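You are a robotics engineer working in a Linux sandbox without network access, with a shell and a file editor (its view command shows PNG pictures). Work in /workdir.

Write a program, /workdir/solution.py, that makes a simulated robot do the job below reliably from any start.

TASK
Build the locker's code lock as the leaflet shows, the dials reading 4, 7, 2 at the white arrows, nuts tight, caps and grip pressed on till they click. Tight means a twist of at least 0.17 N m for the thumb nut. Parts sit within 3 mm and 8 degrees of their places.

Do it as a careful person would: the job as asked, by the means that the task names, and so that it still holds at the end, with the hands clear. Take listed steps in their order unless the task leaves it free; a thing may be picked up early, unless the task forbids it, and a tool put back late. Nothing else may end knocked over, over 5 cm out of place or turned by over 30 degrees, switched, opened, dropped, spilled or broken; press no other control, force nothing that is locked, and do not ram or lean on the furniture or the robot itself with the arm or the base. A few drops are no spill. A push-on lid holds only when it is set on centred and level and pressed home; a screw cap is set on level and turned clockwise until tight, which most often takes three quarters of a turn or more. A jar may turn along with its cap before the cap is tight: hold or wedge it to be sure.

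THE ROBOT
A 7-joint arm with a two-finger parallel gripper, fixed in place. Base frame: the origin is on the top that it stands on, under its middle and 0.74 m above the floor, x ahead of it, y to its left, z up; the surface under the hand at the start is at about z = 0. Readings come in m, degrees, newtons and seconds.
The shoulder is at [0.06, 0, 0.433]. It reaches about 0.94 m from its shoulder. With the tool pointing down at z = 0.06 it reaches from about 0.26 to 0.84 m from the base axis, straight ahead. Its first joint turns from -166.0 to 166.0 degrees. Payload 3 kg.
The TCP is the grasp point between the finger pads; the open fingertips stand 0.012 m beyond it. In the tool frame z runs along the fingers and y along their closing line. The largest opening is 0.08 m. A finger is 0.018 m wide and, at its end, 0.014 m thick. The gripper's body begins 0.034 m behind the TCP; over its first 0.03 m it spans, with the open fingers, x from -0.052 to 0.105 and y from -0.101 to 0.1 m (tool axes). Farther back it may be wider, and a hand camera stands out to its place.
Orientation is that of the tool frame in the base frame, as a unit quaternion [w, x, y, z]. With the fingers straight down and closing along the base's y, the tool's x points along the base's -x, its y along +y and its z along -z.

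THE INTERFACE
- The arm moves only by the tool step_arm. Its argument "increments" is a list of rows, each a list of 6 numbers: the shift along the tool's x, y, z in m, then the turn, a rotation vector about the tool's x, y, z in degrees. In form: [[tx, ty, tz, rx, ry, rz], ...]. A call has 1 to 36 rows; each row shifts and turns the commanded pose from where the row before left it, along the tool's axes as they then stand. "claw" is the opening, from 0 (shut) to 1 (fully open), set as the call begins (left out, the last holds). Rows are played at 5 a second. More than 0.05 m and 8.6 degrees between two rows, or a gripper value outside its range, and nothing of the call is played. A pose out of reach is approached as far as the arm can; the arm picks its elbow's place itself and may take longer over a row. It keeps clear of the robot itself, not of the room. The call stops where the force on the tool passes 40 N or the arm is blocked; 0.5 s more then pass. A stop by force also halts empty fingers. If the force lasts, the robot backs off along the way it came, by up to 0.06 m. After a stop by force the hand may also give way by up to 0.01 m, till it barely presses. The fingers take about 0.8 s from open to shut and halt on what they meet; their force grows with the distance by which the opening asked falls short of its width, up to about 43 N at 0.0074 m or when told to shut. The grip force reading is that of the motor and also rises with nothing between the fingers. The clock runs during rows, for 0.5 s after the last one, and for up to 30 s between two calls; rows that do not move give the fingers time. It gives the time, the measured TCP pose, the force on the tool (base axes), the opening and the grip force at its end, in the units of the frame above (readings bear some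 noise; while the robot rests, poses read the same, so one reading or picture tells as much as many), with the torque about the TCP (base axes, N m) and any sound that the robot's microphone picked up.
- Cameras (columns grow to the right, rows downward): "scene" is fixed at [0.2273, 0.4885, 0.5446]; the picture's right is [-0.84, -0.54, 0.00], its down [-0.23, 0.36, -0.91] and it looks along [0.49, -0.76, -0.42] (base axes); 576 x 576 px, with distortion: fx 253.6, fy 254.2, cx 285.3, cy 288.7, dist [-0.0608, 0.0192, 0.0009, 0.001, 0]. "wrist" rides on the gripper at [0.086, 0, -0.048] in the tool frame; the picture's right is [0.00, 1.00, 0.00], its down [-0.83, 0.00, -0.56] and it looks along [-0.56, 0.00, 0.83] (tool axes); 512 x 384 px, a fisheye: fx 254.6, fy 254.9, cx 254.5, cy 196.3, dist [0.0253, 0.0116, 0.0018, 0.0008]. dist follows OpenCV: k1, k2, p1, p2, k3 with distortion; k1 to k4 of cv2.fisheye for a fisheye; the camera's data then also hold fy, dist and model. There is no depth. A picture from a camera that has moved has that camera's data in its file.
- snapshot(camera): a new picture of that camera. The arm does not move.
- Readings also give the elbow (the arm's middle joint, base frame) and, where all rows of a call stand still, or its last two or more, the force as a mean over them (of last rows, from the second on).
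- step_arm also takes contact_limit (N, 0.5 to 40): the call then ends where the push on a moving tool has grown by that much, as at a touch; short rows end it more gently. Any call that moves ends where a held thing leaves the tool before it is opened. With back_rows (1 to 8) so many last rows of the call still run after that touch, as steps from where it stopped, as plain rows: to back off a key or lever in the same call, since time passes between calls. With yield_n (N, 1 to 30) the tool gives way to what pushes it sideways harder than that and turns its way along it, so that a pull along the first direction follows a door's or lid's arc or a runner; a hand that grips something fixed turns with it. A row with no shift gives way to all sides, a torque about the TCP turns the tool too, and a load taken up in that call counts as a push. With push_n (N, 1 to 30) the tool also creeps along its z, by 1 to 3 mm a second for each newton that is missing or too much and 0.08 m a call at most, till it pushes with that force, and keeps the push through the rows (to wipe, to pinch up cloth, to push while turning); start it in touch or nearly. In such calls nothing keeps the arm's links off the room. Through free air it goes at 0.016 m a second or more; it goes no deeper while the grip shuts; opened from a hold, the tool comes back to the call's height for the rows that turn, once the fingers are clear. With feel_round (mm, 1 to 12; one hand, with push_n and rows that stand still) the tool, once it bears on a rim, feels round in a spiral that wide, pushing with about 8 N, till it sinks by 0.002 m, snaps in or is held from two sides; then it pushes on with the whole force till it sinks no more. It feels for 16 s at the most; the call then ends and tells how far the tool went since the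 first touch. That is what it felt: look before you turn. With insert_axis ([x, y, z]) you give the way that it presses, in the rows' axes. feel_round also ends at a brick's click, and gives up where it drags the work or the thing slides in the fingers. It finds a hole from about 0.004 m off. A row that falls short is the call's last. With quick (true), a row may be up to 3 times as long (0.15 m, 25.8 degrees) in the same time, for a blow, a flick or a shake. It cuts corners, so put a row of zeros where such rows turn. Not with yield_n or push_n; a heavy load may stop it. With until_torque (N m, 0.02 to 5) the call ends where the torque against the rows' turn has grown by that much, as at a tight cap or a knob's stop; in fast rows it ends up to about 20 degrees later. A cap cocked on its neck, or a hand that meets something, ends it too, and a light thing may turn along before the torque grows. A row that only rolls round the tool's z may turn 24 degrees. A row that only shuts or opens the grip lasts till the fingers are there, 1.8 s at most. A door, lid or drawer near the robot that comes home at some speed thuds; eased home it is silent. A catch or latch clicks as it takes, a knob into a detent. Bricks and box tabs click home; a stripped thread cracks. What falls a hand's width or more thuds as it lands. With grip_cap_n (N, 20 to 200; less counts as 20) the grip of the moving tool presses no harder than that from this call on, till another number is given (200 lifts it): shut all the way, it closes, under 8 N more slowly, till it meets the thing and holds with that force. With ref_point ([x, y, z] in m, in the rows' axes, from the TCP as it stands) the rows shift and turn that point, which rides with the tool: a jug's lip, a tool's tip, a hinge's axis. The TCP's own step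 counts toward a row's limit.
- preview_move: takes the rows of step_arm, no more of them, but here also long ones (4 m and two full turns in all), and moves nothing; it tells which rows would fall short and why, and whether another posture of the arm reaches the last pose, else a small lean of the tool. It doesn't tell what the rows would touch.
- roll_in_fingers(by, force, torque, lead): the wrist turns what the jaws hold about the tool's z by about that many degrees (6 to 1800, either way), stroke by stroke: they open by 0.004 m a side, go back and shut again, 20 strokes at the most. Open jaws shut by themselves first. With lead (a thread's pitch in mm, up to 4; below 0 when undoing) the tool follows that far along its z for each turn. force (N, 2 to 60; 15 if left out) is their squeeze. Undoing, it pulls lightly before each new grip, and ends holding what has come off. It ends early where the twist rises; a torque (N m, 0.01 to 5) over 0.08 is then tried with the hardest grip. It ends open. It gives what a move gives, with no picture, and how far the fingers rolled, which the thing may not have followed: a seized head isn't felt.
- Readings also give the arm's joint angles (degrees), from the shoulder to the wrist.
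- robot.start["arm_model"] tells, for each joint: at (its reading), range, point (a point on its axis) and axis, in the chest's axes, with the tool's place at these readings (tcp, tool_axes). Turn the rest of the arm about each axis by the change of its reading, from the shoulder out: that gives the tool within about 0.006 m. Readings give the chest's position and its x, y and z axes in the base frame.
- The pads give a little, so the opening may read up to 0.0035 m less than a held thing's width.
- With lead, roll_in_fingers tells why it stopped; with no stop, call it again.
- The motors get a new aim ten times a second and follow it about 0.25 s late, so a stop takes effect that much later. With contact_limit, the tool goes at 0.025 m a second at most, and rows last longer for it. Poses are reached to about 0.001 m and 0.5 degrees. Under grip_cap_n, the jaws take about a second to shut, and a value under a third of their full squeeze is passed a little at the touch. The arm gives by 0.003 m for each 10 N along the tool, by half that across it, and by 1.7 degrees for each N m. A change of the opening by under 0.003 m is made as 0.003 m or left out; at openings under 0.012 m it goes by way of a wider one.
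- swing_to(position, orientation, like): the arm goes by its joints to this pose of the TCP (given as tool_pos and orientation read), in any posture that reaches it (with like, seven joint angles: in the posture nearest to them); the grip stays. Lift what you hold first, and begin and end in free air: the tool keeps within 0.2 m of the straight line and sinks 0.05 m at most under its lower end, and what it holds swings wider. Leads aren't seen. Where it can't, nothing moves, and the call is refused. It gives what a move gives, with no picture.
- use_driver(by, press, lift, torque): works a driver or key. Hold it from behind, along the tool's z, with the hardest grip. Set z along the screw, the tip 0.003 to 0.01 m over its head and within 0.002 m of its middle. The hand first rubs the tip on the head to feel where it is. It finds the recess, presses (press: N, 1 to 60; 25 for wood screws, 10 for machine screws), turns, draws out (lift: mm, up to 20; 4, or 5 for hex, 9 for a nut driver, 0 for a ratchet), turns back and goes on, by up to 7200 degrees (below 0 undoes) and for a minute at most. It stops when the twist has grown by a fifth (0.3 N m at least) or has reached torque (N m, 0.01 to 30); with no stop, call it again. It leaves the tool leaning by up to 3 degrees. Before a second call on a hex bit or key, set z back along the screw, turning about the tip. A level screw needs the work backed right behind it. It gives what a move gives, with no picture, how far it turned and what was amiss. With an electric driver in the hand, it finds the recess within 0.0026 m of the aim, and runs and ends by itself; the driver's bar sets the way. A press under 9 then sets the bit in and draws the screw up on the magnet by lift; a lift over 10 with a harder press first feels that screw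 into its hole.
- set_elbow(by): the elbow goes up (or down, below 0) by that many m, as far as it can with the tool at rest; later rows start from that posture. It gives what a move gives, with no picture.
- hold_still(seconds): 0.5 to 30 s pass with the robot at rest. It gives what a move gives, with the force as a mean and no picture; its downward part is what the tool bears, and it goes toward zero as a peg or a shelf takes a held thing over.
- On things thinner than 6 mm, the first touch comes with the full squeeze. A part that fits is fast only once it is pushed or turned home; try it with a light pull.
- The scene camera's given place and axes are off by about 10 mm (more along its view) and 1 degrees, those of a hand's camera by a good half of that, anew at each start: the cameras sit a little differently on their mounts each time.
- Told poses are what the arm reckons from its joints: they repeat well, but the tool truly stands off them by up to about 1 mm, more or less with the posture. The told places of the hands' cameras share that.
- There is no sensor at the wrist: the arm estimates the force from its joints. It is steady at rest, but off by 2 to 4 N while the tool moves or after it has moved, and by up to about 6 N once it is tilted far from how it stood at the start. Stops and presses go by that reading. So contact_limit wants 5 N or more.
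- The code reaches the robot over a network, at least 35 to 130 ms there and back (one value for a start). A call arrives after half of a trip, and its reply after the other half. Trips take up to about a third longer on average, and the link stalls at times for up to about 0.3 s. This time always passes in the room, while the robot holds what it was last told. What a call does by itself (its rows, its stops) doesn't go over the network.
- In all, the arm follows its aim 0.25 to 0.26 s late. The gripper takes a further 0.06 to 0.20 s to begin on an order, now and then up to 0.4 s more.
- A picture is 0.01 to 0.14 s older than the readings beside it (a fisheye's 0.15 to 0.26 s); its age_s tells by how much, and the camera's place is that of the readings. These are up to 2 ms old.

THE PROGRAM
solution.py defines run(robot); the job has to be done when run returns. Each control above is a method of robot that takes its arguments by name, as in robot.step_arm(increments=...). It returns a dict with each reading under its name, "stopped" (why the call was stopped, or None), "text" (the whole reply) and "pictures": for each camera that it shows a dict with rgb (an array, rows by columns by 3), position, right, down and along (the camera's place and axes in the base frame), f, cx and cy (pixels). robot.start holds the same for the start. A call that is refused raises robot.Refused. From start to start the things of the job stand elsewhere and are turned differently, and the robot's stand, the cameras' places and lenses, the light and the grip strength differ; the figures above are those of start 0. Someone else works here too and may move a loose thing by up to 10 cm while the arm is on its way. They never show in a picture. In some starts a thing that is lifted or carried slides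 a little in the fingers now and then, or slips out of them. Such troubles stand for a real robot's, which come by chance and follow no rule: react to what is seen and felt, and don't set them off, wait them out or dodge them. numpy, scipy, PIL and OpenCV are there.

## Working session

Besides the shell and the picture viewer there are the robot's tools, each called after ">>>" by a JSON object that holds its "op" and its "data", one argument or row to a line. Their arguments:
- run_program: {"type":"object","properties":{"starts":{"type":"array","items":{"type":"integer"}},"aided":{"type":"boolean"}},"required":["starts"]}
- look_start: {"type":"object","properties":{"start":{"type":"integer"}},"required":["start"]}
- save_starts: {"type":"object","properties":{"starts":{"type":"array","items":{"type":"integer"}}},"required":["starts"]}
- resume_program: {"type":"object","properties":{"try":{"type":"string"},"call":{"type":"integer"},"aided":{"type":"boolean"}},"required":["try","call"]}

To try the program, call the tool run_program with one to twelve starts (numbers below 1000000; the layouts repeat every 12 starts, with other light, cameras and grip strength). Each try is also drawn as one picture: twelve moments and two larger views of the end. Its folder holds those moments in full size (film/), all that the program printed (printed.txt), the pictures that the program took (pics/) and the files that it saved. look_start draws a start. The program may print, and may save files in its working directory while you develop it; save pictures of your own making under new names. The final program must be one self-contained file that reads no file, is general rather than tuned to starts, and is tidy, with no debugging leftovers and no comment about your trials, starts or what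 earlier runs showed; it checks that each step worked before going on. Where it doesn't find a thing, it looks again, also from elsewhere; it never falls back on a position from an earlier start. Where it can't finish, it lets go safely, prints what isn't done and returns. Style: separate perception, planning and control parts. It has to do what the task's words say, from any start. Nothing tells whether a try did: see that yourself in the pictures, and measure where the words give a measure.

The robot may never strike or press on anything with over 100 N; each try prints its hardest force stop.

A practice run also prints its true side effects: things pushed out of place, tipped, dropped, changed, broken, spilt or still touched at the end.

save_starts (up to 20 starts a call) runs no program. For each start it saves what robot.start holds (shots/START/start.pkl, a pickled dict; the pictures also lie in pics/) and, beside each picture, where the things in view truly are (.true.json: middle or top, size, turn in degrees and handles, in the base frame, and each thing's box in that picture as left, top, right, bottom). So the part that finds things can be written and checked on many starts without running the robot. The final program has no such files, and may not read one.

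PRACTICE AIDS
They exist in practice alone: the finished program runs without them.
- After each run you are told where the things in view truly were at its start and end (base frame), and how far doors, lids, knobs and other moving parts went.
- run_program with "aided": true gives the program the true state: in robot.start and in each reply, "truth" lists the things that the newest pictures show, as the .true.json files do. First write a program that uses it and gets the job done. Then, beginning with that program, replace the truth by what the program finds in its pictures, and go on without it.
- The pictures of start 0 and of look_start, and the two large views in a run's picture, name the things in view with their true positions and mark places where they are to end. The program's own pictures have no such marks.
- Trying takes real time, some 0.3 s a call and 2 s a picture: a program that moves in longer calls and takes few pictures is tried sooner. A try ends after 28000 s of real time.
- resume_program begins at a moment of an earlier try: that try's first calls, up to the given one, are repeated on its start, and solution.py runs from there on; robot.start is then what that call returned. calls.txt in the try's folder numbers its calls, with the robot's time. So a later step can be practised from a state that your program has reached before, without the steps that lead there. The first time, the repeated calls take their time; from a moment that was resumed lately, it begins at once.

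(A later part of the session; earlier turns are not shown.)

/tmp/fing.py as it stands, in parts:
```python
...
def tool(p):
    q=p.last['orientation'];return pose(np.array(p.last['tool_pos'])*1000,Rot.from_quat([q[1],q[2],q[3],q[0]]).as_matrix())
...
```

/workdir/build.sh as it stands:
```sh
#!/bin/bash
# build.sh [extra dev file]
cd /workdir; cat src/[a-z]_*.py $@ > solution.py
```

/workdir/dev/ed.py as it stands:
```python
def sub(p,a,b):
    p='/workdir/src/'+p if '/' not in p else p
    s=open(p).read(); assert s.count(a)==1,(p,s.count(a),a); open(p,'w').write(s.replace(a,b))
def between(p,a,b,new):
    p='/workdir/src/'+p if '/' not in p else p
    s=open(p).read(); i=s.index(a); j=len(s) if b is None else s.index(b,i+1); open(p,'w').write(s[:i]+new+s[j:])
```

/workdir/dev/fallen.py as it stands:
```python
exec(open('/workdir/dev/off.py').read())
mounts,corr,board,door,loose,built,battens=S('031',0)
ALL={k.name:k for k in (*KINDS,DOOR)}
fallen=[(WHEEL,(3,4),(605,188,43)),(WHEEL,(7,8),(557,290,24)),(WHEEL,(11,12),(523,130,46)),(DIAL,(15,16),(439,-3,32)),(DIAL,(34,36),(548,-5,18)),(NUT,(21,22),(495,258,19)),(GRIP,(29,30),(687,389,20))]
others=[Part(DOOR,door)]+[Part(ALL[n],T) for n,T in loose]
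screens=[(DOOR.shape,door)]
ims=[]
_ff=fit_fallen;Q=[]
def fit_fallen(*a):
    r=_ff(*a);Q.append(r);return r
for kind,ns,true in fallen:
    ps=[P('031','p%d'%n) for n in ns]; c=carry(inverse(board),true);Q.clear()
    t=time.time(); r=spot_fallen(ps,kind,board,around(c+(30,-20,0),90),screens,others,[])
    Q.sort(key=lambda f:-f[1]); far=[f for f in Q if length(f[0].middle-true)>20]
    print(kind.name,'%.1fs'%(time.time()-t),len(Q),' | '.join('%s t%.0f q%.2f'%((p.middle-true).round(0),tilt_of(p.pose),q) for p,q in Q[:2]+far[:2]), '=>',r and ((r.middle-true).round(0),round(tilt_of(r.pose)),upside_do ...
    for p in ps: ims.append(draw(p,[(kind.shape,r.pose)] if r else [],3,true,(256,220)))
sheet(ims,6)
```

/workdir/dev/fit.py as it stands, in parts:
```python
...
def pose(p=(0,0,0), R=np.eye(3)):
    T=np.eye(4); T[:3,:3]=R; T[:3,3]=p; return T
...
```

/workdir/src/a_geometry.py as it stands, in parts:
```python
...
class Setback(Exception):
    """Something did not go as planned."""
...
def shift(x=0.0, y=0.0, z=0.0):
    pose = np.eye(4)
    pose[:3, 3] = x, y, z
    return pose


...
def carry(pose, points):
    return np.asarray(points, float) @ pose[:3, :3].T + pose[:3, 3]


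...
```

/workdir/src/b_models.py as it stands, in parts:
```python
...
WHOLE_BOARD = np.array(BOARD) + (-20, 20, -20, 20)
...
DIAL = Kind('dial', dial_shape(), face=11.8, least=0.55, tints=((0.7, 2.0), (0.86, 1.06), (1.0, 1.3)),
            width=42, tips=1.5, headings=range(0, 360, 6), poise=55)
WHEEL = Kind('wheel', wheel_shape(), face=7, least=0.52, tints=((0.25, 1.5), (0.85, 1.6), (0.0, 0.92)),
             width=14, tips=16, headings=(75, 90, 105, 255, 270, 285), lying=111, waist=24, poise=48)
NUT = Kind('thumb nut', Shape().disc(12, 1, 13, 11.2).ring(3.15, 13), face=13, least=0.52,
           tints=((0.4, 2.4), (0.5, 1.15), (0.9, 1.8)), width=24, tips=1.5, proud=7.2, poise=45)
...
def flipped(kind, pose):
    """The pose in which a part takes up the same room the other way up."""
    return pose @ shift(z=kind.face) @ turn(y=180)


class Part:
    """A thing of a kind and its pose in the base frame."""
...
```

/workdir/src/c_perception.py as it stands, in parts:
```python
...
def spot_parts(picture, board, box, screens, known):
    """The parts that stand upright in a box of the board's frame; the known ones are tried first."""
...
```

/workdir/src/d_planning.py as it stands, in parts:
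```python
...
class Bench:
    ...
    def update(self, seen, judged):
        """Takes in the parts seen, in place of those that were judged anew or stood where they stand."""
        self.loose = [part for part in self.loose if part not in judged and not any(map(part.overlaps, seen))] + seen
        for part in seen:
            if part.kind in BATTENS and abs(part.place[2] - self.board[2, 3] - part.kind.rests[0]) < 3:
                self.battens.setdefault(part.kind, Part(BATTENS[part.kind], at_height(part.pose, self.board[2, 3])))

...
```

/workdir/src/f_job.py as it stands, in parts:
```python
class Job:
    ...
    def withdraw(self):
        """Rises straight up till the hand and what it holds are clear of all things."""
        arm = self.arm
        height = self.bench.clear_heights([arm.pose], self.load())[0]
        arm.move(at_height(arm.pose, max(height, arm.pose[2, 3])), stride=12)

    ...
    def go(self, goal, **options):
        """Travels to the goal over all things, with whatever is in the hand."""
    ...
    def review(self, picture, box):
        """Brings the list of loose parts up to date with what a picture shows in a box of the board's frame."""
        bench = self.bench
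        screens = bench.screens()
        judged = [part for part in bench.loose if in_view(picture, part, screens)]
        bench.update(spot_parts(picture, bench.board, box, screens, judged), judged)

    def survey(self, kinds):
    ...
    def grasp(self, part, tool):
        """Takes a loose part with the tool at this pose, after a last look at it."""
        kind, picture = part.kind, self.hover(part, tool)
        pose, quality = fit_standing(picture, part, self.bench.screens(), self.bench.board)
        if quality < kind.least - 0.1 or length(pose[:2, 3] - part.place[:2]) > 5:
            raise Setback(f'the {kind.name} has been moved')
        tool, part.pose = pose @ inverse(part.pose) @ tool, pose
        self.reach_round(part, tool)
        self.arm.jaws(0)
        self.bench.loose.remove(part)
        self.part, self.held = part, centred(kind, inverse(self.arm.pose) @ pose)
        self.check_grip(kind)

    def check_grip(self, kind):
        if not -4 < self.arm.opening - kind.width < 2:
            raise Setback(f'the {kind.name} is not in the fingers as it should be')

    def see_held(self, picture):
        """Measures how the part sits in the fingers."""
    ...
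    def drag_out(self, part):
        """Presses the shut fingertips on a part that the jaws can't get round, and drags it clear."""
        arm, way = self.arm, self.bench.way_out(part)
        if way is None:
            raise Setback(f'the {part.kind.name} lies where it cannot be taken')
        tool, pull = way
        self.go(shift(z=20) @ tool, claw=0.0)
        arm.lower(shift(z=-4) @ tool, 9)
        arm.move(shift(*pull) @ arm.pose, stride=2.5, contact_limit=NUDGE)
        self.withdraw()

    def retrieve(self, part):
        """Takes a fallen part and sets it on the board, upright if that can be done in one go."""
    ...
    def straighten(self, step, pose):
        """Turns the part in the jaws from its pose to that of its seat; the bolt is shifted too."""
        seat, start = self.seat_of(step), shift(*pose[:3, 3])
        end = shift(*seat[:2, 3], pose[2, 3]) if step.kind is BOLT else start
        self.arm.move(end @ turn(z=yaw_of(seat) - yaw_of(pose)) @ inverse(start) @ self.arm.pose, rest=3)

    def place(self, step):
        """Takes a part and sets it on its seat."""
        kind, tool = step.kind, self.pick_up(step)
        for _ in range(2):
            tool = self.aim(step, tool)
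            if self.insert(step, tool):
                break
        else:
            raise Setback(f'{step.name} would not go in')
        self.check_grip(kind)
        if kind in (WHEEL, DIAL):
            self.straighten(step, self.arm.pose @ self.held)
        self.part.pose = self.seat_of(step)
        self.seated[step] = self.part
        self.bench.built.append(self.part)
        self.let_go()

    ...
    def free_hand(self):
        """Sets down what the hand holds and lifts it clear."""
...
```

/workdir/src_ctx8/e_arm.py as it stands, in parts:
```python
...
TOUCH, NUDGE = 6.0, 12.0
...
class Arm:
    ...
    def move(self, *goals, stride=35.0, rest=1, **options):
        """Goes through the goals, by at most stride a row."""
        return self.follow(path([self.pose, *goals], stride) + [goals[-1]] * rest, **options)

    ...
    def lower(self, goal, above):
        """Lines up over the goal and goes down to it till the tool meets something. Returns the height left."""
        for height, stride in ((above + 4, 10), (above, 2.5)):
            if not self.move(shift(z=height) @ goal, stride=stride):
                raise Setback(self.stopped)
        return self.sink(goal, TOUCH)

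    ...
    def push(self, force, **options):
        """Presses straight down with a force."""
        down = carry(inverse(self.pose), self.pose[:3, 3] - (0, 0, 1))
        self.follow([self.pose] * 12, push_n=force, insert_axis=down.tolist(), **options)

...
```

```bash
cd /workdir; python3 - <<'EOF'
exec(open('dev/ed.py').read())
sub('f_job.py',"""        bench.update(spot_parts(picture, bench.board, box, screens, judged), judged)
""","""        box = np.clip(box, WHOLE_BOARD[[0, 0, 2, 2]], WHOLE_BOARD[[1, 1, 3, 3]])
        bench.update(spot_parts(picture, bench.board, box, screens, judged), judged)
""")
sub('f_job.py',"""        tool, pull = way
        self.go(shift(z=20) @ tool, claw=0.0)
        arm.lower(shift(z=-4) @ tool, 9)
        arm.move(shift(*pull) @ arm.pose, stride=2.5, contact_limit=NUDGE)
        self.withdraw()
""","""        (tool, pull), depth = way, np.ptp(carry(part.pose, part.kind.hull)[:, 2])
        self.go(shift(z=20) @ tool, claw=0.0)
        arm.lower(shift(z=-depth) @ tool, depth + 4)
        arm.push(TOUCH)
        arm.move(shift(*pull) @ arm.pose, stride=2.5, push_n=TOUCH, yield_n=NUDGE)
        self.withdraw()
""")
sub('f_job.py',"""        self.check_grip(kind)
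        if kind in (WHEEL, DIAL):
            self.straighten(step, self.arm.pose @ self.held)
""","""        self.check_grip(kind)
        if kind is NUT and self.arm.pose[2, 3] - tool[2, 3] < NUT.proud / 2:
            self.turn_over()
            raise Setback('it slid over the thread, so it was upside down')
        if kind in (WHEEL, DIAL):
            self.straighten(step, self.arm.pose @ self.held)
""")
sub('f_job.py',"""    def place(self, step):
""","""    def turn_over(self):
        \"\"\"Sets the part in the hand down, and begins to turn it the other way up.\"\"\"
        part = self.part
        self.free_hand()
        self.bench.loose.remove(part)
        self.retrieve(Part(part.kind, flipped(part.kind, part.pose)))

    def place(self, step):
""")
EOF
OMP_NUM_THREADS=1 python3 dev/tumble.py; OMP_NUM_THREADS=1 python3 dev/fallen.py
```

```text
034_start101 the bolt 14s [-100.   40.   40.] rpy [-15.  -7. -25.] q0.70 o24 hold [25.  9. 18.] lean 26 -> 0 tilt 0 3s
034_start102 the bolt 17s [-17. -19.  42.] rpy [-10.  -1. -19.] q0.77 o24 hold [25.  9. 18.] lean 25 -> 12 tilt 3 4s
034_start103 the bolt 15s [-60.  58.  31.] rpy [  -3.    0. -117.] q0.81 o38 hold [  0. -12.   4.] lean 48 -> 28 tilt 41 2s
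034_start104 the bolt 15s [-29. -20.  45.] rpy [  7.   7. -13.] q0.81 o24 hold [25.  9. 18.] lean 15 -> 0 tilt 1 3s
034_start106 the bolt 12s [-66.   1.  43.] rpy [-0.  4. 23.] q0.79 o24 hold [25.  9. 18.] lean 24 -> 12 tilt 0 6s
034_start109 the bolt 10s [ -1. -34.  33.] rpy [-0.  0.  0.] q0.72 o24 hold [25.  9. 18.] lean 0 -> 0 tilt 0 6s
034_start100 the cover 16s [126. 105.  11.] rpy [-1. -3. -4.] q0.84 o72 hold [24.  0. 10.] lean 9 -> 4 tilt 1 3s
034_start105 the cover 15s [138. 111.   9.] rpy [-1. -0.  9.] q0.86 o72 hold [ 3.  0. 16.] lean 9 -> 0 tilt 0 1s
034_start107 the cover 13s [ 0. -8. 34.] rpy [-0.  0.  0.] q0.87 o72 hold [-0.  0. 10.] lean 0 -> 0 tilt 0 4s
034_start108 the cover 17s [107.  93.  12.] rpy [ -1.   0. -18.] q0.84 takes 0 drag [-0. 25.  0.] 1s
034_start106 the grip 10s [-28. -23.  47.] rpy [-116.   84. -168.] q0.75 takes 0 drag [ -0. -25.   0.] 11s
034_start107 the left nut 13s [-119.    1.   25.] rpy [ -3.  89. 170.] q0.76 o38 hold [-2.  0. 13.] lean 48 -> 24 tilt 19 6s
034_start109 the left cap 14s [ 29. -50.  20.] rpy [-90.   1.  -2.] q0.96 takes 0 drag [  8. -24.   0.] 57s
034_start100 the middle cap 11s [49. 49. 19.] rpy [91.  0. -1.] q0.85 o34 hold [-0. -0. 12.] lean 0 -> 0 tilt 1 18s
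wheel 13.5s 132 [ 1.  1. -1.] t1 q0.73 | [ 1.  1. -1.] t2 q0.73 | [ -1.  81. -14.] t33 q0.64 | [ -1.  80. -13.] t33 q0.64 => (array([ 1.,  1., -1.]), 2, False)
wheel 12.6s 125 [-8.  1.  1.] t112 q0.82 | [-8.  1.  1.] t112 q0.82 | [-20.   3. -13.] t107 q0.46 | [-36.  34.  -1.] t105 q0.42 => (array([-8.,  1.,  1.]), 112, False)
wheel 11.9s 110 [-0.  1. -0.] t2 q0.76 | [-0.  1. -1.] t2 q0.76 | [ -6.  -3. -25.] t142 q0.66 | [ -6.  -3. -25.] t142 q0.66 => (array([-0.,  1., -0.]), 2, False)
dial 15.4s 129 [1. 0. 0.] t1 q0.92 | [1. 0. 0.] t1 q0.92 | [29. 55. 30.] t94 q0.66 | [ 12. -17. -18.] t91 q0.57 => (array([1., 0., 0.]), 1, np.False_)
dial 9.6s 126 [0. 0. 0.] t0 q0.86 | [0. 0. 0.] t0 q0.86 | [-27. 109.  48.] t90 q0.59 | [-27. 109.  48.] t90 q0.59 => (array([ 0.,  0., -0.]), 0, np.True_)
thumb nut 9.0s 156 [ 0.  0. -0.] t2 q0.85 | [ 0.  0. -0.] t2 q0.84 | [59. -3. -6.] t96 q0.49 | [ -11. -123.   16.] t99 q0.49 => (array([ 0.,  0., -0.]), 2, np.False_)
grip 7.8s 90 [-0.  2. -0.] t88 q0.89 | [-0.  2. -0.] t88 q0.89 => (array([-0.,  2., -0.]), 88, False)
```

```bash
cd /workdir
ls dev/resume.txt 2>/dev/null; ./build.sh dev/log.py dev/x13.py; python3 -c "import ast;ast.parse(open('solution.py').read())"; wc -l solution.py
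```

```text
2379 solution.py
```

>>> {"op": "run_program", "data": {
  "starts": [100,101,102,103,104,105,106,107,108,109,110,111]
}}

```text
start 100: the program ran to its end; ended at 1534 s after 656 calls; force stops 0; side effects: none; picture: runs/035_start100/film.png
truly, at the start (base frame, m): small locker door middle [0.273, 0.442, 0.042], turned -91.0 degrees; lock bolt middle [0.398, 0.755, 0.035], turned -91.0 degrees; lock cover middle [0.423, 0.179, 0.024], turned -91.0 degrees; notched wheel middle [0.236, 0.632, 0.029], turned -41.0 degrees; number dial middle [0.33, 0.251, 0.018], turned -71.0 degrees; notched wheel middle [0.306, 0.631, 0.029], turned -126.0 degrees; number dial middle [0.329, 0.181, 0.018], turned -171.0 degrees; notched wheel middle [0.376, 0.63, 0.029], turned 9.0 degrees; number dial middle [0.328, 0.111, 0.018], turned 39.0 degrees; dial cap middle [0.255, 0.252, 0.019], turned -91.0 degrees; dial cap middle [0.255, 0.192, 0.019], turned -91.0 degrees; dial cap middle [0.254, 0.132, 0.019], turned -91.0 degrees; thumb nut middle [0.317, 0.711, 0.019], turned -91.0 degrees; thumb nut middle [0.318, 0.776, 0.019], turned -91.0 degrees; bolt grip middle [0.247, 0.712, 0.021], turned -91.0 degrees; code lock leaflet middle [0.59, 0.45, 0.133], turned -90.0 degrees
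truly, at the end (base frame, m): small locker door middle [0.274, 0.443, 0.042], turned -91.0 degrees; lock bolt middle [0.24, 0.444, 0.046], turned -90.0 degrees; lock cover middle [0.266, 0.443, 0.046], turned -91.0 degrees; number dial middle [0.277, 0.493, 0.056], turned 125.0 degrees; number dial middle [0.276, 0.443, 0.056], turned 17.0 degrees; number dial middle [0.276, 0.393, 0.056], turned -163.0 degrees; dial cap middle [0.276, 0.493, 0.069], turned -91.0 degrees; dial cap middle [0.276, 0.443, 0.069], turned -67.0 degrees; dial cap middle [0.275, 0.393, 0.069], turned -30.0 degrees; thumb nut middle [0.268, 0.539, 0.062], turned -133.0 degrees; thumb nut middle [0.265, 0.347, 0.062], turned 156.0 degrees; bolt grip middle [0.249, 0.419, 0.061], turned -46.0 degrees; cream work board middle [0.303, 0.441, 0.01], turned -91.0 degrees; code lock leaflet middle [0.59, 0.45, 0.133], turned -90.0 degrees
the right wheel: dropped on purpose
a wheel has fallen and is taken up again
the cover: dropped on purpose
a cover has fallen and is taken up again
the right nut: dropped on purpose
a thumb nut has fallen and is taken up again
the left dial: dropped on purpose
a dial has fallen and is taken up again
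the middle cap: dropped on purpose
a cap has fallen and is taken up again
the grip: dropped on purpose
a grip has fallen and is taken up again
the grip: the grip has shifted in the fingers
The lock is built.

start 101: the program ran to its end; ended at 2096 s after 809 calls; force stops 2, the hardest at 40 N; side effects: none; picture: runs/035_start101/film.png
truly, at the start (base frame, m): small locker door middle [0.273, 0.451, 0.042], turned -90.0 degrees; lock bolt middle [0.395, 0.766, 0.035], turned -90.0 degrees; lock cover middle [0.427, 0.191, 0.024], turned -90.0 degrees; notched wheel middle [0.234, 0.641, 0.029], turned -40.0 degrees; number dial middle [0.333, 0.261, 0.018], turned -70.0 degrees; notched wheel middle [0.304, 0.641, 0.029], turned -125.0 degrees; number dial middle [0.333, 0.191, 0.018], turned -170.0 degrees; notched wheel middle [0.373, 0.641, 0.029], turned 10.0 degrees; number dial middle [0.333, 0.121, 0.018], turned 40.0 degrees; dial cap middle [0.258, 0.261, 0.019], turned -90.0 degrees; dial cap middle [0.258, 0.201, 0.019], turned -90.0 degrees; dial cap middle [0.258, 0.141, 0.019], turned -90.0 degrees; thumb nut middle [0.314, 0.721, 0.019], turned -90.0 degrees; thumb nut middle [0.314, 0.786, 0.019], turned -90.0 degrees; bolt grip middle [0.244, 0.721, 0.021], turned -90.0 degrees; cream work board middle [0.303, 0.451, 0.01], turned -90.0 degrees
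truly, at the end (base frame, m): small locker door middle [0.272, 0.451, 0.042], turned -90.0 degrees; lock bolt middle [0.238, 0.451, 0.046], turned -90.0 degrees; lock cover middle [0.264, 0.452, 0.046], turned -90.0 degrees; number dial middle [0.274, 0.502, 0.056], turned 126.0 degrees; number dial middle [0.273, 0.451, 0.056], turned 18.0 degrees; number dial middle [0.274, 0.4, 0.056], turned -162.0 degrees; dial cap middle [0.274, 0.501, 0.069], turned -89.0 degrees; dial cap middle [0.274, 0.451, 0.069], turned -166.0 degrees; dial cap middle [0.274, 0.401, 0.069], turned -30.0 degrees; thumb nut middle [0.265, 0.547, 0.062], turned -134.0 degrees; thumb nut middle [0.266, 0.355, 0.062], turned 176.0 degrees; bolt grip middle [0.247, 0.426, 0.061], turned -88.0 degrees; cream work board middle [0.303, 0.451, 0.01], turned -90.0 degrees; code lock leaflet middle [0.595, 0.384, 0.133], turned -90.0 degrees
the right wheel: dropped on purpose
a wheel has fallen and is taken up again
the cover: dropped on purpose
a cover has fallen and is taken up again
the cover: the cover does not stand where it was seen
a cover has fallen and is taken up again
the right nut: dropped on purpose
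a thumb nut has fallen and is taken up again
a dial has fallen and is taken up again
the left dial: the dial does not stand where it was seen
the right dial: dropped on purpose
the middle cap: dropped on purpose
a cap has fallen and is taken up again
a cap has fallen and is taken up again
the middle cap: the cap does not stand where it was seen
the grip: dropped on purpose
a grip has fallen and is taken up again
The lock is built.

start 102: the program ran to its end; ended at 1274 s after 459 calls; force stops 0; side effects: none; picture: runs/035_start102/film.png
truly, at the start (base frame, m): small locker door middle [0.373, -0.269, 0.042], turned -178.0 degrees; lock bolt middle [0.692, -0.378, 0.035], turned -178.0 degrees; lock cover middle [0.119, -0.433, 0.024], turned -178.0 degrees; notched wheel middle [0.561, -0.222, 0.029], turned -128.0 degrees; number dial middle [0.185, -0.336, 0.018], turned -158.0 degrees; notched wheel middle [0.564, -0.292, 0.029], turned 147.0 degrees; number dial middle [0.115, -0.339, 0.018], turned 102.0 degrees; notched wheel middle [0.567, -0.362, 0.029], turned -78.0 degrees; number dial middle [0.045, -0.342, 0.018], turned -48.0 degrees; dial cap middle [0.182, -0.261, 0.019], turned -178.0 degrees; dial cap middle [0.122, -0.264, 0.019], turned -178.0 degrees; dial cap middle [0.062, -0.266, 0.019], turned -178.0 degrees; thumb nut middle [0.644, -0.299, 0.019], turned -178.0 degrees; thumb nut middle [0.709, -0.296, 0.019], turned -178.0 degrees; bolt grip middle [0.641, -0.229, 0.021], turned -178.0 degrees; cream work board middle [0.374, -0.299, 0.01], turned -178.0 degrees
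truly, at the end (base frame, m): small locker door middle [0.371, -0.269, 0.042], turned -178.0 degrees; lock bolt middle [0.37, -0.234, 0.046], turned -178.0 degrees; lock cover middle [0.119, -0.433, 0.024], turned -178.0 degrees; notched wheel middle [0.351, -0.406, 0.024], turned 5.0 degrees; number dial middle [0.185, -0.336, 0.018], turned -158.0 degrees; notched wheel middle [0.421, -0.27, 0.046], turned -176.0 degrees; number dial middle [0.115, -0.339, 0.018], turned 102.0 degrees; notched wheel middle [0.567, -0.362, 0.029], turned -78.0 degrees; number dial middle [0.045, -0.342, 0.018], turned -48.0 degrees; dial cap middle [0.182, -0.261, 0.019], turned -178.0 degrees; dial cap middle [0.122, -0.264, 0.019], turned -178.0 degrees; dial cap middle [0.062, -0.266, 0.019], turned -178.0 degrees; thumb nut middle [0.644, -0.299, 0.019], turned -178.0 degrees; thumb nut middle [0.709, -0.296, 0.019], turned -178.0 degrees; bolt grip middle [0.641, -0.229, 0.021], turned -178.0 degrees; cream work board middle [0.374, -0.299, 0.01], turned -178.0 degrees
the bolt: the bolt does not stand where it was seen
the bolt: dropped on purpose
a bolt has fallen and is taken up again
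the bolt: the fingers met something beside the bolt
a bolt has fallen and is taken up again
the middle wheel: dropped on purpose
the middle wheel: the wheel does not stand where it was seen
a wheel has fallen and is taken up again
a wheel has fallen and is taken up again
the middle wheel: the fingers met something beside the wheel
a wheel has fallen and is taken up again
the middle wheel: the fingers met something beside the wheel
a wheel has fallen and is taken up again
the middle wheel: the fingers met something beside the wheel
a wheel has fallen and is taken up again
the middle wheel: the wheel does not stand where it was seen
a wheel has fallen and is taken up again
the middle wheel: the wheel does not stand where it was seen
a wheel has fallen and is taken up again
the middle wheel: the wheel does not stand where it was seen
a wheel has fallen and is taken up again
the middle wheel: the wheel does not stand where it was seen
a wheel has fallen and is taken up again
the middle wheel: the wheel does not stand where it was seen
a wheel has fallen and is taken up again
the middle wheel: the wheel does not stand where it was seen
a wheel has fallen and is taken up again
the middle wheel: the wheel does not stand where it was seen
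Not done: the middle wheel, the right wheel, the cover, the left nut, the right nut, the left dial, the middle dial, the right dial, the left cap, the middle cap, the right cap, the grip

start 103: the program ran to its end; ended at 2155 s after 853 calls; force stops 2, the hardest at 40 N; side effects: none; picture: runs/035_start103/film.png
truly, at the start (base frame, m): small locker door middle [0.552, 0.143, 0.042], turned -3.0 degrees; lock bolt middle [0.243, 0.279, 0.035], turned -3.0 degrees; lock cover middle [0.819, 0.284, 0.024], turned -3.0 degrees; notched wheel middle [0.36, 0.112, 0.029], turned 47.0 degrees; number dial middle [0.745, 0.194, 0.018], turned 17.0 degrees; notched wheel middle [0.364, 0.182, 0.029], turned -38.0 degrees; number dial middle [0.815, 0.191, 0.018], turned -83.0 degrees; notched wheel middle [0.367, 0.252, 0.029], turned 97.0 degrees; number dial middle [0.885, 0.187, 0.018], turned 127.0 degrees; dial cap middle [0.741, 0.119, 0.019], turned -3.0 degrees; dial cap middle [0.801, 0.116, 0.019], turned -3.0 degrees; dial cap middle [0.861, 0.113, 0.019], turned -3.0 degrees; thumb nut middle [0.284, 0.196, 0.019], turned -3.0 degrees; thumb nut middle [0.22, 0.199, 0.019], turned -3.0 degrees; bolt grip middle [0.281, 0.126, 0.021], turned -3.0 degrees; cream work board middle [0.554, 0.173, 0.01], turned -3.0 degrees
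truly, at the end (base frame, m): small locker door middle [0.553, 0.143, 0.042], turned -3.0 degrees; lock bolt middle [0.552, 0.109, 0.046], turned -3.0 degrees; lock cover middle [0.554, 0.135, 0.046], turned -3.0 degrees; number dial middle [0.504, 0.148, 0.056], turned -149.0 degrees; number dial middle [0.553, 0.146, 0.056], turned 105.0 degrees; number dial middle [0.603, 0.143, 0.056], turned -75.0 degrees; dial cap middle [0.503, 0.148, 0.069], turned -100.0 degrees; dial cap middle [0.553, 0.145, 0.069], turned -48.0 degrees; dial cap middle [0.603, 0.143, 0.069], turned -63.0 degrees; thumb nut middle [0.457, 0.141, 0.062], turned -58.0 degrees; thumb nut middle [0.649, 0.132, 0.062], turned -59.0 degrees; bolt grip middle [0.578, 0.117, 0.061], turned -100.0 degrees; cream work board middle [0.554, 0.173, 0.01], turned -3.0 degrees; code lock leaflet middle [0.732, 0.512, 0.133], turned 3.0 degrees
the bolt: dropped on purpose
a bolt has fallen and is taken up again
the middle wheel: the turn of the wheel could not be read
the right wheel: dropped on purpose
a wheel has fallen and is taken up again
the right nut: dropped on purpose
a thumb nut has fallen and is taken up again
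the left dial: dropped on purpose
a dial has fallen and is taken up again
the middle dial: stopped in row 6: the held thing left the tool; the commanded pose is now the measured one
the left cap: dropped on purpose
a cap has fallen and is taken up again
the grip: dropped on purpose
the grip: the grip does not stand where it was seen
the grip: the grip does not stand where it was seen
a grip has fallen and is taken up again
the grip: the grip does not stand where it was seen
The lock is built.

start 104: the program ran to its end; ended at 1762 s after 470 calls; force stops 0; side effects: none; picture: runs/035_start104/film.png
truly, at the start (base frame, m): small locker door middle [0.559, 0.154, 0.042], turned -177.0 degrees; lock bolt middle [0.88, 0.051, 0.035], turned -177.0 degrees; lock cover middle [0.308, -0.016, 0.024], turned -177.0 degrees; notched wheel middle [0.746, 0.204, 0.029], turned -127.0 degrees; number dial middle [0.372, 0.082, 0.018], turned -157.0 degrees; notched wheel middle [0.75, 0.134, 0.029], turned 148.0 degrees; number dial middle [0.303, 0.078, 0.018], turned 103.0 degrees; notched wheel middle [0.754, 0.065, 0.029], turned -77.0 degrees; number dial middle [0.233, 0.074, 0.018], turned -47.0 degrees; dial cap middle [0.368, 0.157, 0.019], turned -177.0 degrees; dial cap middle [0.308, 0.154, 0.019], turned -177.0 degrees; dial cap middle [0.248, 0.15, 0.019], turned -177.0 degrees; thumb nut middle [0.83, 0.129, 0.019], turned -177.0 degrees; thumb nut middle [0.895, 0.133, 0.019], turned -177.0 degrees; bolt grip middle [0.826, 0.199, 0.021], turned -177.0 degrees
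truly, at the end (base frame, m): small locker door middle [0.556, 0.152, 0.042], turned -177.0 degrees; lock bolt middle [0.555, 0.187, 0.046], turned -177.0 degrees; lock cover middle [0.308, -0.016, 0.024], turned -177.0 degrees; notched wheel middle [0.615, 0.005, 0.029], turned 161.0 degrees; number dial middle [0.372, 0.082, 0.018], turned -157.0 degrees; notched wheel middle [0.615, 0.142, 0.048], turned -174.0 degrees; number dial middle [0.302, 0.078, 0.018], turned 103.0 degrees; notched wheel middle [0.754, 0.065, 0.029], turned -77.0 degrees; number dial middle [0.233, 0.074, 0.018], turned -47.0 degrees; dial cap middle [0.368, 0.157, 0.019], turned -177.0 degrees; dial cap middle [0.308, 0.154, 0.019], turned -177.0 degrees; dial cap middle [0.248, 0.15, 0.019], turned -177.0 degrees; thumb nut middle [0.83, 0.129, 0.019], turned -177.0 degrees; thumb nut middle [0.895, 0.133, 0.019], turned -177.0 degrees; bolt grip middle [0.826, 0.199, 0.021], turned -177.0 degrees; cream work board middle [0.56, 0.123, 0.01], turned -177.0 degrees
the bolt: the bolt does not stand where it was seen
the bolt: dropped on purpose
a bolt has fallen and is taken up again
the left wheel: dropped on purpose
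the left wheel: the left wheel would not go in
a wheel has fallen and is taken up again
the left wheel: the fingers missed the wheel
Not done: the left wheel, the middle wheel, the right wheel, the cover, the left nut, the right nut, the left dial, the middle dial, the right dial, the left cap, the middle cap, the right cap, the grip

start 105: the program ran to its end; ended at 1723 s after 490 calls; force stops 0; side effects: none; picture: runs/035_start105/film.png
truly, at the start (base frame, m): small locker door middle [0.271, 0.411, 0.042], turned -90.0 degrees; lock bolt middle [0.393, 0.725, 0.035], turned -90.0 degrees; lock cover middle [0.424, 0.15, 0.024], turned -90.0 degrees; notched wheel middle [0.232, 0.601, 0.029], turned -40.0 degrees; number dial middle [0.331, 0.22, 0.018], turned -70.0 degrees; notched wheel middle [0.302, 0.6, 0.029], turned -125.0 degrees; number dial middle [0.33, 0.15, 0.018], turned -170.0 degrees; notched wheel middle [0.372, 0.601, 0.029], turned 10.0 degrees; number dial middle [0.33, 0.08, 0.018], turned 40.0 degrees; dial cap middle [0.256, 0.221, 0.019], turned -90.0 degrees; dial cap middle [0.255, 0.161, 0.019], turned -90.0 degrees; dial cap middle [0.255, 0.101, 0.019], turned -90.0 degrees; thumb nut middle [0.312, 0.681, 0.019], turned -90.0 degrees; thumb nut middle [0.312, 0.746, 0.019], turned -90.0 degrees; bolt grip middle [0.242, 0.681, 0.021], turned -90.0 degrees; cream work board middle [0.301, 0.411, 0.01], turned -90.0 degrees
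truly, at the end (base frame, m): small locker door middle [0.271, 0.411, 0.042], turned -90.0 degrees; lock bolt middle [0.236, 0.41, 0.046], turned -91.0 degrees; lock cover middle [0.313, 0.374, 0.039], turned -90.0 degrees; notched wheel middle [0.273, 0.411, 0.046], turned -91.0 degrees; number dial middle [0.331, 0.22, 0.018], turned -70.0 degrees; notched wheel middle [0.273, 0.461, 0.046], turned -90.0 degrees; number dial middle [0.33, 0.15, 0.018], turned -170.0 degrees; notched wheel middle [0.273, 0.361, 0.046], turned -83.0 degrees; number dial middle [0.33, 0.08, 0.018], turned 40.0 degrees; dial cap middle [0.256, 0.221, 0.019], turned -90.0 degrees; dial cap middle [0.255, 0.161, 0.019], turned -90.0 degrees; dial cap middle [0.255, 0.101, 0.019], turned -90.0 degrees; thumb nut middle [0.312, 0.681, 0.019], turned -90.0 degrees; thumb nut middle [0.312, 0.746, 0.019], turned -90.0 degrees; bolt grip middle [0.242, 0.681, 0.021], turned -90.0 degrees; cream work board middle [0.301, 0.411, 0.01], turned -90.0 degrees
the left wheel: dropped on purpose
a wheel has fallen and is taken up again
the left wheel: stopped in row 4: the held thing left the tool; the commanded pose is now the measured one
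a wheel has fallen and is taken up again
the cover: dropped on purpose
a cover has fallen and is taken up again
the cover: the fingers met something beside the cover
a cover has fallen and is taken up again
the cover: the fingers met something beside the cover
a cover has fallen and is taken up again
the cover: the fingers met something beside the cover
a cover has fallen and is taken up again
the cover: the fingers met something beside the cover
a cover has fallen and is taken up again
the cover: the fingers met something beside the cover
a cover has fallen and is taken up again
the cover: the fingers met something beside the cover
a cover has fallen and is taken up again
the cover: the fingers met something beside the cover
a cover has fallen and is taken up again
the cover: the fingers met something beside the cover
a cover has fallen and is taken up again
the cover: the fingers met something beside the cover
a cover has fallen and is taken up again
the cover: the fingers met something beside the cover
a cover has fallen and is taken up again
the cover: the fingers met something beside the cover
Not done: the cover, the left nut, the right nut, the left dial, the middle dial, the right dial, the left cap, the middle cap, the right cap, the grip

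start 106: the program ran to its end; ended at 1874 s after 766 calls; force stops 0; side effects: none; picture: runs/035_start106/film.png
truly, at the start (base frame, m): small locker door middle [0.459, 0.072, 0.042], turned -134.0 degrees; lock bolt middle [0.765, 0.213, 0.035], turned -134.0 degrees; lock cover middle [0.387, -0.221, 0.024], turned -134.0 degrees; notched wheel middle [0.563, 0.236, 0.029], turned -84.0 degrees; number dial middle [0.369, -0.106, 0.018], turned -114.0 degrees; notched wheel middle [0.613, 0.187, 0.029], turned -169.0 degrees; number dial middle [0.32, -0.156, 0.018], turned 146.0 degrees; notched wheel middle [0.663, 0.139, 0.029], turned -34.0 degrees; number dial middle [0.271, -0.206, 0.018], turned -4.0 degrees; dial cap middle [0.315, -0.053, 0.019], turned -134.0 degrees; dial cap middle [0.273, -0.096, 0.019], turned -134.0 degrees; dial cap middle [0.231, -0.139, 0.019], turned -134.0 degrees; thumb nut middle [0.676, 0.238, 0.019], turned -134.0 degrees; thumb nut middle [0.721, 0.284, 0.019], turned -134.0 degrees; bolt grip middle [0.626, 0.286, 0.021], turned -134.0 degrees
truly, at the end (base frame, m): small locker door middle [0.456, 0.07, 0.042], turned -134.0 degrees; lock bolt middle [0.43, 0.094, 0.046], turned -135.0 degrees; lock cover middle [0.45, 0.075, 0.046], turned -134.0 degrees; number dial middle [0.492, 0.104, 0.056], turned 81.0 degrees; number dial middle [0.457, 0.068, 0.056], turned -26.0 degrees; number dial middle [0.422, 0.032, 0.056], turned 154.0 degrees; dial cap middle [0.492, 0.104, 0.069], turned -119.0 degrees; dial cap middle [0.457, 0.068, 0.069], turned -15.0 degrees; dial cap middle [0.422, 0.032, 0.069], turned -45.0 degrees; thumb nut middle [0.517, 0.143, 0.062], turned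 -114.0 degrees; thumb nut middle [0.384, 0.006, 0.062], turned -177.0 degrees; bolt grip middle [0.418, 0.07, 0.061], turned -177.0 degrees; cream work board middle [0.48, 0.051, 0.01], turned -134.0 degrees; code lock leaflet middle [0.753, -0.081, 0.133], turned -135.0 degrees
the bolt: dropped on purpose
a bolt has fallen and is taken up again
the bolt: the fingers met something beside the bolt
a bolt has fallen and is taken up again
the right wheel: the wheel has been moved
the right wheel: the wheel does not stand where it was seen
the right wheel: dropped on purpose
a wheel has fallen and is taken up again
the left nut: dropped on purpose
the right dial: dropped on purpose
a dial has fallen and is taken up again
the left cap: dropped on purpose
a cap has fallen and is taken up again
the grip: dropped on purpose
a grip has fallen and is taken up again
the grip: the grip does not stand where it was seen
The lock is built.

start 107: the program ran to its end; ended at 1631 s after 719 calls; force stops 0; side effects: none; picture: runs/035_start107/film.png
truly, at the start (base frame, m): small locker door middle [0.26, 0.42, 0.042], turned -90.0 degrees; lock bolt middle [0.381, 0.735, 0.035], turned -90.0 degrees; lock cover middle [0.414, 0.16, 0.024], turned -90.0 degrees; notched wheel middle [0.22, 0.61, 0.029], turned -40.0 degrees; number dial middle [0.32, 0.23, 0.018], turned -70.0 degrees; notched wheel middle [0.29, 0.609, 0.029], turned -125.0 degrees; number dial middle [0.32, 0.16, 0.018], turned -170.0 degrees; notched wheel middle [0.36, 0.61, 0.029], turned 10.0 degrees; number dial middle [0.32, 0.09, 0.018], turned 40.0 degrees; dial cap middle [0.245, 0.23, 0.019], turned -90.0 degrees; dial cap middle [0.245, 0.17, 0.019], turned -90.0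 degrees; dial cap middle [0.245, 0.11, 0.019], turned -90.0 degrees; thumb nut middle [0.3, 0.69, 0.019], turned -90.0 degrees; thumb nut middle [0.3, 0.755, 0.019], turned -90.0 degrees; bolt grip middle [0.23, 0.69, 0.021], turned -90.0 degrees; cream work board middle [0.29, 0.42, 0.01], turned -90.0 degrees
truly, at the end (base frame, m): small locker door middle [0.26, 0.421, 0.042], turned -90.0 degrees; lock bolt middle [0.226, 0.421, 0.046], turned -90.0 degrees; lock cover middle [0.253, 0.42, 0.046], turned -90.0 degrees; number dial middle [0.262, 0.471, 0.056], turned 126.0 degrees; number dial middle [0.263, 0.421, 0.056], turned 18.0 degrees; number dial middle [0.263, 0.37, 0.056], turned -162.0 degrees; dial cap middle [0.262, 0.471, 0.069], turned 173.0 degrees; dial cap middle [0.262, 0.421, 0.069], turned -135.0 degrees; dial cap middle [0.262, 0.371, 0.069], turned -165.0 degrees; thumb nut middle [0.254, 0.517, 0.062], turned -105.0 degrees; thumb nut middle [0.253, 0.325, 0.062], turned 168.0 degrees; bolt grip middle [0.235, 0.396, 0.061], turned -150.0 degrees; cream work board middle [0.29, 0.42, 0.01], turned -90.0 degrees; code lock leaflet middle [0.577, 0.464, 0.133], turned -93.0 degrees
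the left wheel: dropped on purpose
a wheel has fallen and is taken up again
the cover: dropped on purpose
a cover has fallen and is taken up again
the left nut: dropped on purpose
the middle dial: the hand does not get high enough to swing
the middle dial: the hand does not get high enough to swing
the right dial: dropped on purpose
a dial has fallen and is taken up again
the left cap: dropped on purpose
a cap has fallen and is taken up again
the grip: dropped on purpose
a grip has fallen and is taken up again
the grip: the grip does not stand where it was seen
a grip has fallen and is taken up again
the grip: the grip does not stand where it was seen
The lock is built.

start 108: the program ran to its end; ended at 1821 s after 663 calls; force stops 0; side effects: none; picture: runs/035_start108/film.png
truly, at the start (base frame, m): small locker door middle [0.529, 0.149, 0.042], turned -136.0 degrees; lock bolt middle [0.839, 0.282, 0.035], turned -136.0 degrees; lock cover middle [0.45, -0.143, 0.024], turned -136.0 degrees; notched wheel middle [0.637, 0.31, 0.029], turned -86.0 degrees; number dial middle [0.435, -0.027, 0.018], turned -116.0 degrees; notched wheel middle [0.686, 0.26, 0.029], turned -171.0 degrees; number dial middle [0.385, -0.075, 0.018], turned 144.0 degrees; notched wheel middle [0.735, 0.21, 0.029], turned -36.0 degrees; number dial middle [0.334, -0.124, 0.018], turned -6.0 degrees; dial cap middle [0.382, 0.027, 0.019], turned -136.0 degrees; dial cap middle [0.339, -0.015, 0.019], turned -136.0 degrees; dial cap middle [0.296, -0.057, 0.019], turned -136.0 degrees; thumb nut middle [0.75, 0.309, 0.019], turned -136.0 degrees; thumb nut middle [0.797, 0.354, 0.019], turned -136.0 degrees; bolt grip middle [0.701, 0.359, 0.021],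 turned -136.0 degrees; cream work board middle [0.55, 0.128, 0.01], turned -136.0 degrees
truly, at the end (base frame, m): small locker door middle [0.529, 0.149, 0.042], turned -136.0 degrees; lock bolt middle [0.503, 0.176, 0.046], turned -135.0 degrees; lock cover middle [0.525, 0.155, 0.046], turned -136.0 degrees; notched wheel middle [0.531, 0.147, 0.046], turned -133.0 degrees; number dial middle [0.567, 0.182, 0.056], turned 80.0 degrees; notched wheel middle [0.567, 0.182, 0.046], turned -136.0 degrees; number dial middle [0.531, 0.147, 0.056], turned -28.0 degrees; notched wheel middle [0.495, 0.113, 0.046], turned -136.0 degrees; number dial middle [0.496, 0.113, 0.056], turned 152.0 degrees; dial cap middle [0.632, -0.043, 0.01], turned 88.0 degrees; dial cap middle [0.339, -0.015, 0.019], turned -136.0 degrees; dial cap middle [0.296, -0.057, 0.019], turned -136.0 degrees; thumb nut middle [0.593, 0.221, 0.062], turned -141.0 degrees; thumb nut middle [0.456, 0.087, 0.062], turned 94.0 degrees; bolt grip middle [0.702, 0.359, 0.021], turned -136.0 degrees; cream work board middle [0.55, 0.128, 0.01], turned -136.0 degrees
the right wheel: dropped on purpose
a wheel has fallen and is taken up again
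the cover: dropped on purpose
a cover has fallen and is taken up again
the left nut: dropped on purpose
the middle dial: dropped on purpose
a dial has fallen and is taken up again
the left cap: dropped on purpose
a cap has fallen and is taken up again
the left cap: the cap lies where it cannot be taken
a cap has fallen and is taken up again
the left cap: the cap lies where it cannot be taken
a cap has fallen and is taken up again
the left cap: the cap lies where it cannot be taken
a cap has fallen and is taken up again
the left cap: the cap lies where it cannot be taken
a cap has fallen and is taken up again
the left cap: the cap lies where it cannot be taken
a cap has fallen and is taken up again
the left cap: the cap lies where it cannot be taken
a cap has fallen and is taken up again
the left cap: the cap lies where it cannot be taken
a cap has fallen and is taken up again
the left cap: the cap lies where it cannot be taken
a cap has fallen and is taken up again
the left cap: the cap lies where it cannot be taken
a cap has fallen and is taken up again
the left cap: the cap lies where it cannot be taken
a cap has fallen and is taken up again
the left cap: the cap lies where it cannot be taken
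Not done: the left cap, the middle cap, the right cap, the grip

start 109: the program ran to its end; ended at 1845 s after 764 calls; force stops 0; side effects: none; picture: runs/035_start109/film.png
truly, at the start (base frame, m): small locker door middle [0.553, 0.183, 0.042], turned 176.0 degrees; lock bolt middle [0.859, 0.041, 0.035], turned 176.0 degrees; lock cover middle [0.284, 0.047, 0.024], turned 176.0 degrees; notched wheel middle [0.746, 0.21, 0.029], turned -134.0 degrees; number dial middle [0.36, 0.136, 0.018], turned -164.0 degrees; notched wheel middle [0.741, 0.14, 0.029], turned 141.0 degrees; number dial middle [0.29, 0.141, 0.018], turned 96.0 degrees; notched wheel middle [0.736, 0.071, 0.029], turned -84.0 degrees; number dial middle [0.22, 0.146, 0.018], turned -54.0 degrees; dial cap middle [0.365, 0.211, 0.019], turned 176.0 degrees; dial cap middle [0.305, 0.215, 0.019], turned 176.0 degrees; dial cap middle [0.245, 0.219, 0.019], turned 176.0 degrees; thumb nut middle [0.82, 0.125, 0.019], turned 176.0 degrees; thumb nut middle [0.885, 0.121, 0.019], turned 176.0 degrees; bolt grip middle [0.825, 0.195, 0.021], turned 176.0 degrees; cream work board middle [0.551, 0.153, 0.01], turned 176.0 degrees
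truly, at the end (base frame, m): small locker door middle [0.554, 0.183, 0.042], turned 176.0 degrees; lock bolt middle [0.557, 0.219, 0.046], turned 176.0 degrees; lock cover middle [0.554, 0.191, 0.046], turned 176.0 degrees; number dial middle [0.604, 0.177, 0.056], turned 33.0 degrees; number dial middle [0.555, 0.181, 0.056], turned -78.0 degrees; number dial middle [0.504, 0.184, 0.056], turned 104.0 degrees; dial cap middle [0.554, 0.181, 0.069], turned 163.0 degrees; dial cap middle [0.604, 0.178, 0.069], turned 176.0 degrees; dial cap middle [0.504, 0.185, 0.07], turned -169.0 degrees; thumb nut middle [0.65, 0.184, 0.062], turned 121.0 degrees; thumb nut middle [0.459, 0.197, 0.062], turned 57.0 degrees; bolt grip middle [0.532, 0.211, 0.061], turned -30.0 degrees; cream work board middle [0.552, 0.153, 0.01], turned 176.0 degrees; code lock leaflet middle [0.577, -0.174, 0.133], turned 175.0 degrees
the bolt: the robot refused a move: row 1 steps farther than a row can; nothing moved
a bolt has fallen and is taken up again
the left wheel: the wheel does not stand where it was seen
the middle wheel: dropped on purpose
a wheel has fallen and is taken up again
the left nut: dropped on purpose
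the right dial: dropped on purpose
the left cap: dropped on purpose
a cap has fallen and is taken up again
the left cap: the cap does not stand where it was seen
a cap has fallen and is taken up again
the left cap: the cap does not stand where it was seen
the grip: dropped on purpose
a grip has fallen and is taken up again
The lock is built.

start 110: the program ran to its end; ended at 1095 s after 266 calls; force stops 11, the hardest at 44 N; side effects: none; picture: runs/035_start110/film.png
truly, at the start (base frame, m): small locker door middle [0.502, 0.111, 0.042], turned -135.0 degrees; lock bolt middle [0.81, 0.25, 0.035], turned -135.0 degrees; lock cover middle [0.429, -0.182, 0.024], turned -135.0 degrees; notched wheel middle [0.607, 0.274, 0.029], turned -85.0 degrees; number dial middle [0.411, -0.066, 0.018], turned -115.0 degrees; notched wheel middle [0.657, 0.225, 0.029], turned -170.0 degrees; number dial middle [0.362, -0.116, 0.018], turned 145.0 degrees; notched wheel middle [0.707, 0.176, 0.029], turned -35.0 degrees; number dial middle [0.313, -0.166, 0.018], turned -5.0 degrees; dial cap middle [0.358, -0.013, 0.019], turned -135.0 degrees; dial cap middle [0.316, -0.056, 0.019], turned -135.0 degrees; dial cap middle [0.273, -0.099, 0.019], turned -135.0 degrees; thumb nut middle [0.72, 0.275, 0.019], turned -135.0 degrees; thumb nut middle [0.766, 0.321, 0.019], turned -135.0 degrees; bolt grip middle [0.671, 0.324, 0.021], turned -135.0 degrees; cream work board middle [0.523, 0.09, 0.01], turned -135.0 degrees
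truly, at the end (base frame, m): small locker door middle [0.502, 0.111, 0.042], turned -135.0 degrees; lock bolt middle [0.503, 0.135, 0.053], turned -135.0 degrees; lock cover middle [0.429, -0.182, 0.024], turned -135.0 degrees; notched wheel middle [0.608, 0.274, 0.029], turned -85.0 degrees; number dial middle [0.411, -0.066, 0.018], turned -115.0 degrees; notched wheel middle [0.657, 0.225, 0.029], turned -170.0 degrees; number dial middle [0.362, -0.116, 0.018], turned 145.0 degrees; notched wheel middle [0.707, 0.176, 0.029], turned -35.0 degrees; number dial middle [0.313, -0.166, 0.018], turned -5.0 degrees; dial cap middle [0.358, -0.013, 0.019], turned -135.0 degrees; dial cap middle [0.316, -0.056, 0.019], turned -135.0 degrees; dial cap middle [0.273, -0.099, 0.019], turned -135.0 degrees; thumb nut middle [0.72, 0.275, 0.019], turned -135.0 degrees; thumb nut middle [0.766, 0.321, 0.019], turned -135.0 degrees; bolt grip middle [0.671, 0.324, 0.021], turned -135.0 degrees; cream work board middle [0.523, 0.09, 0.01], turned -135.0 degrees
the bolt: dropped on purpose
a bolt has fallen and is taken up again
the bolt: stopped in row 3: the force on the tool passed its limit at 40 N (the readings are from after the stop); the commanded pose is now the measured one
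a bolt has fallen and is taken up again
the bolt: stopped in row 4: the force on the tool passed its limit at 44 N (the readings are from after the stop); the commanded pose is now the measured one
a bolt has fallen and is taken up again
the bolt: stopped in row 4: the force on the tool passed its limit at 44 N (the readings are from after the stop); the commanded pose is now the measured one
a bolt has fallen and is taken up again
the bolt: stopped in row 4: the force on the tool passed its limit at 44 N (the readings are from after the stop); the commanded pose is now the measured one
a bolt has fallen and is taken up again
the bolt: stopped in row 4: the force on the tool passed its limit at 40 N (the readings are from after the stop); the commanded pose is now the measured one
a bolt has fallen and is taken up again
the bolt: stopped in row 3: the force on the tool passed its limit at 40 N (the readings are from after the stop); the commanded pose is now the measured one
a bolt has fallen and is taken up again
the bolt: stopped in row 3: the force on the tool passed its limit at 40 N (the readings are from after the stop); the commanded pose is now the measured one
a bolt has fallen and is taken up again
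the bolt: stopped in row 4: the force on the tool passed its limit at 44 N (the readings are from after the stop); the commanded pose is now the measured one
a bolt has fallen and is taken up again
the bolt: stopped in row 4: the force on the tool passed its limit at 42 N (the readings are from after the stop); the commanded pose is now the measured one
a bolt has fallen and is taken up again
the bolt: stopped in row 3: the force on the tool passed its limit at 40 N (the readings are from after the stop); the commanded pose is now the measured one
a bolt has fallen and is taken up again
the bolt: stopped in row 4: the force on the tool passed its limit at 44 N (the readings are from after the stop); the commanded pose is now the measured one
Not done: the bolt, the left wheel, the middle wheel, the right wheel, the cover, the left nut, the right nut, the left dial, the middle dial, the right dial, the left cap, the middle cap, the right cap, the grip

start 111: the program ran to its end; ended at 1707 s after 739 calls; force stops 1, the hardest at 40 N; side effects: none; picture: runs/035_start111/film.png
truly, at the start (base frame, m): small locker door middle [0.573, 0.151, 0.042], turned 174.0 degrees; lock bolt middle [0.873, -0.003, 0.035], turned 174.0 degrees; lock cover middle [0.298, 0.026, 0.024], turned 174.0 degrees; notched wheel middle [0.766, 0.171, 0.029], turned -136.0 degrees; number dial middle [0.378, 0.112, 0.018], turned -166.0 degrees; notched wheel middle [0.758, 0.101, 0.029], turned 139.0 degrees; number dial middle [0.308, 0.12, 0.018], turned 94.0 degrees; notched wheel middle [0.751, 0.032, 0.029], turned -86.0 degrees; number dial middle [0.238, 0.127, 0.018], turned -56.0 degrees; dial cap middle [0.386, 0.187, 0.019], turned 174.0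 degrees; dial cap middle [0.326, 0.193, 0.019], turned 174.0 degrees; dial cap middle [0.266, 0.199, 0.019], turned 174.0 degrees; thumb nut middle [0.837, 0.083, 0.019], turned 174.0 degrees; thumb nut middle [0.902, 0.076, 0.019], turned 174.0 degrees; bolt grip middle [0.845, 0.152, 0.021], turned 174.0 degrees; cream work board middle [0.57, 0.122, 0.01], turned 174.0 degrees
truly, at the end (base frame, m): small locker door middle [0.574, 0.151, 0.042], turned 174.0 degrees; lock bolt middle [0.578, 0.186, 0.046], turned 174.0 degrees; lock cover middle [0.575, 0.159, 0.046], turned 174.0 degrees; number dial middle [0.623, 0.143, 0.056], turned 29.0 degrees; number dial middle [0.575, 0.149, 0.056], turned -78.0 degrees; number dial middle [0.525, 0.155, 0.056], turned 102.0 degrees; dial cap middle [0.623, 0.144, 0.069], turned -171.0 degrees; dial cap middle [0.574, 0.149, 0.069], turned -147.0 degrees; dial cap middle [0.524, 0.155, 0.069], turned -171.0 degrees; thumb nut middle [0.67, 0.148, 0.062], turned 16.0 degrees; thumb nut middle [0.479, 0.168, 0.062], turned 68.0 degrees; bolt grip middle [0.553, 0.18, 0.061], turned 175.0 degrees; cream work board middle [0.57, 0.122, 0.01], turned 174.0 degrees
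the bolt: dropped on purpose
a bolt has fallen and is taken up again
the left wheel: dropped on purpose
a wheel has fallen and is taken up again
the left wheel: stopped in row 9: the held thing left the tool; the commanded pose is now the measured one
a wheel has fallen and is taken up again
the left wheel: the wheel does not stand where it was seen
the left wheel: stopped in row 22: the held thing left the tool; the commanded pose is now the measured one
a wheel has fallen and is taken up again
the left nut: dropped on purpose
the left dial: stopped in row 27: the held thing left the tool; the commanded pose is now the measured one
a dial has fallen and is taken up again
the left dial: the dial does not stand where it was seen
the middle dial: dropped on purpose
the middle cap: dropped on purpose
a cap has fallen and is taken up again
the grip: dropped on purpose
a grip has fallen and is taken up again
the grip: the grip does not stand where it was seen
The lock is built.
```

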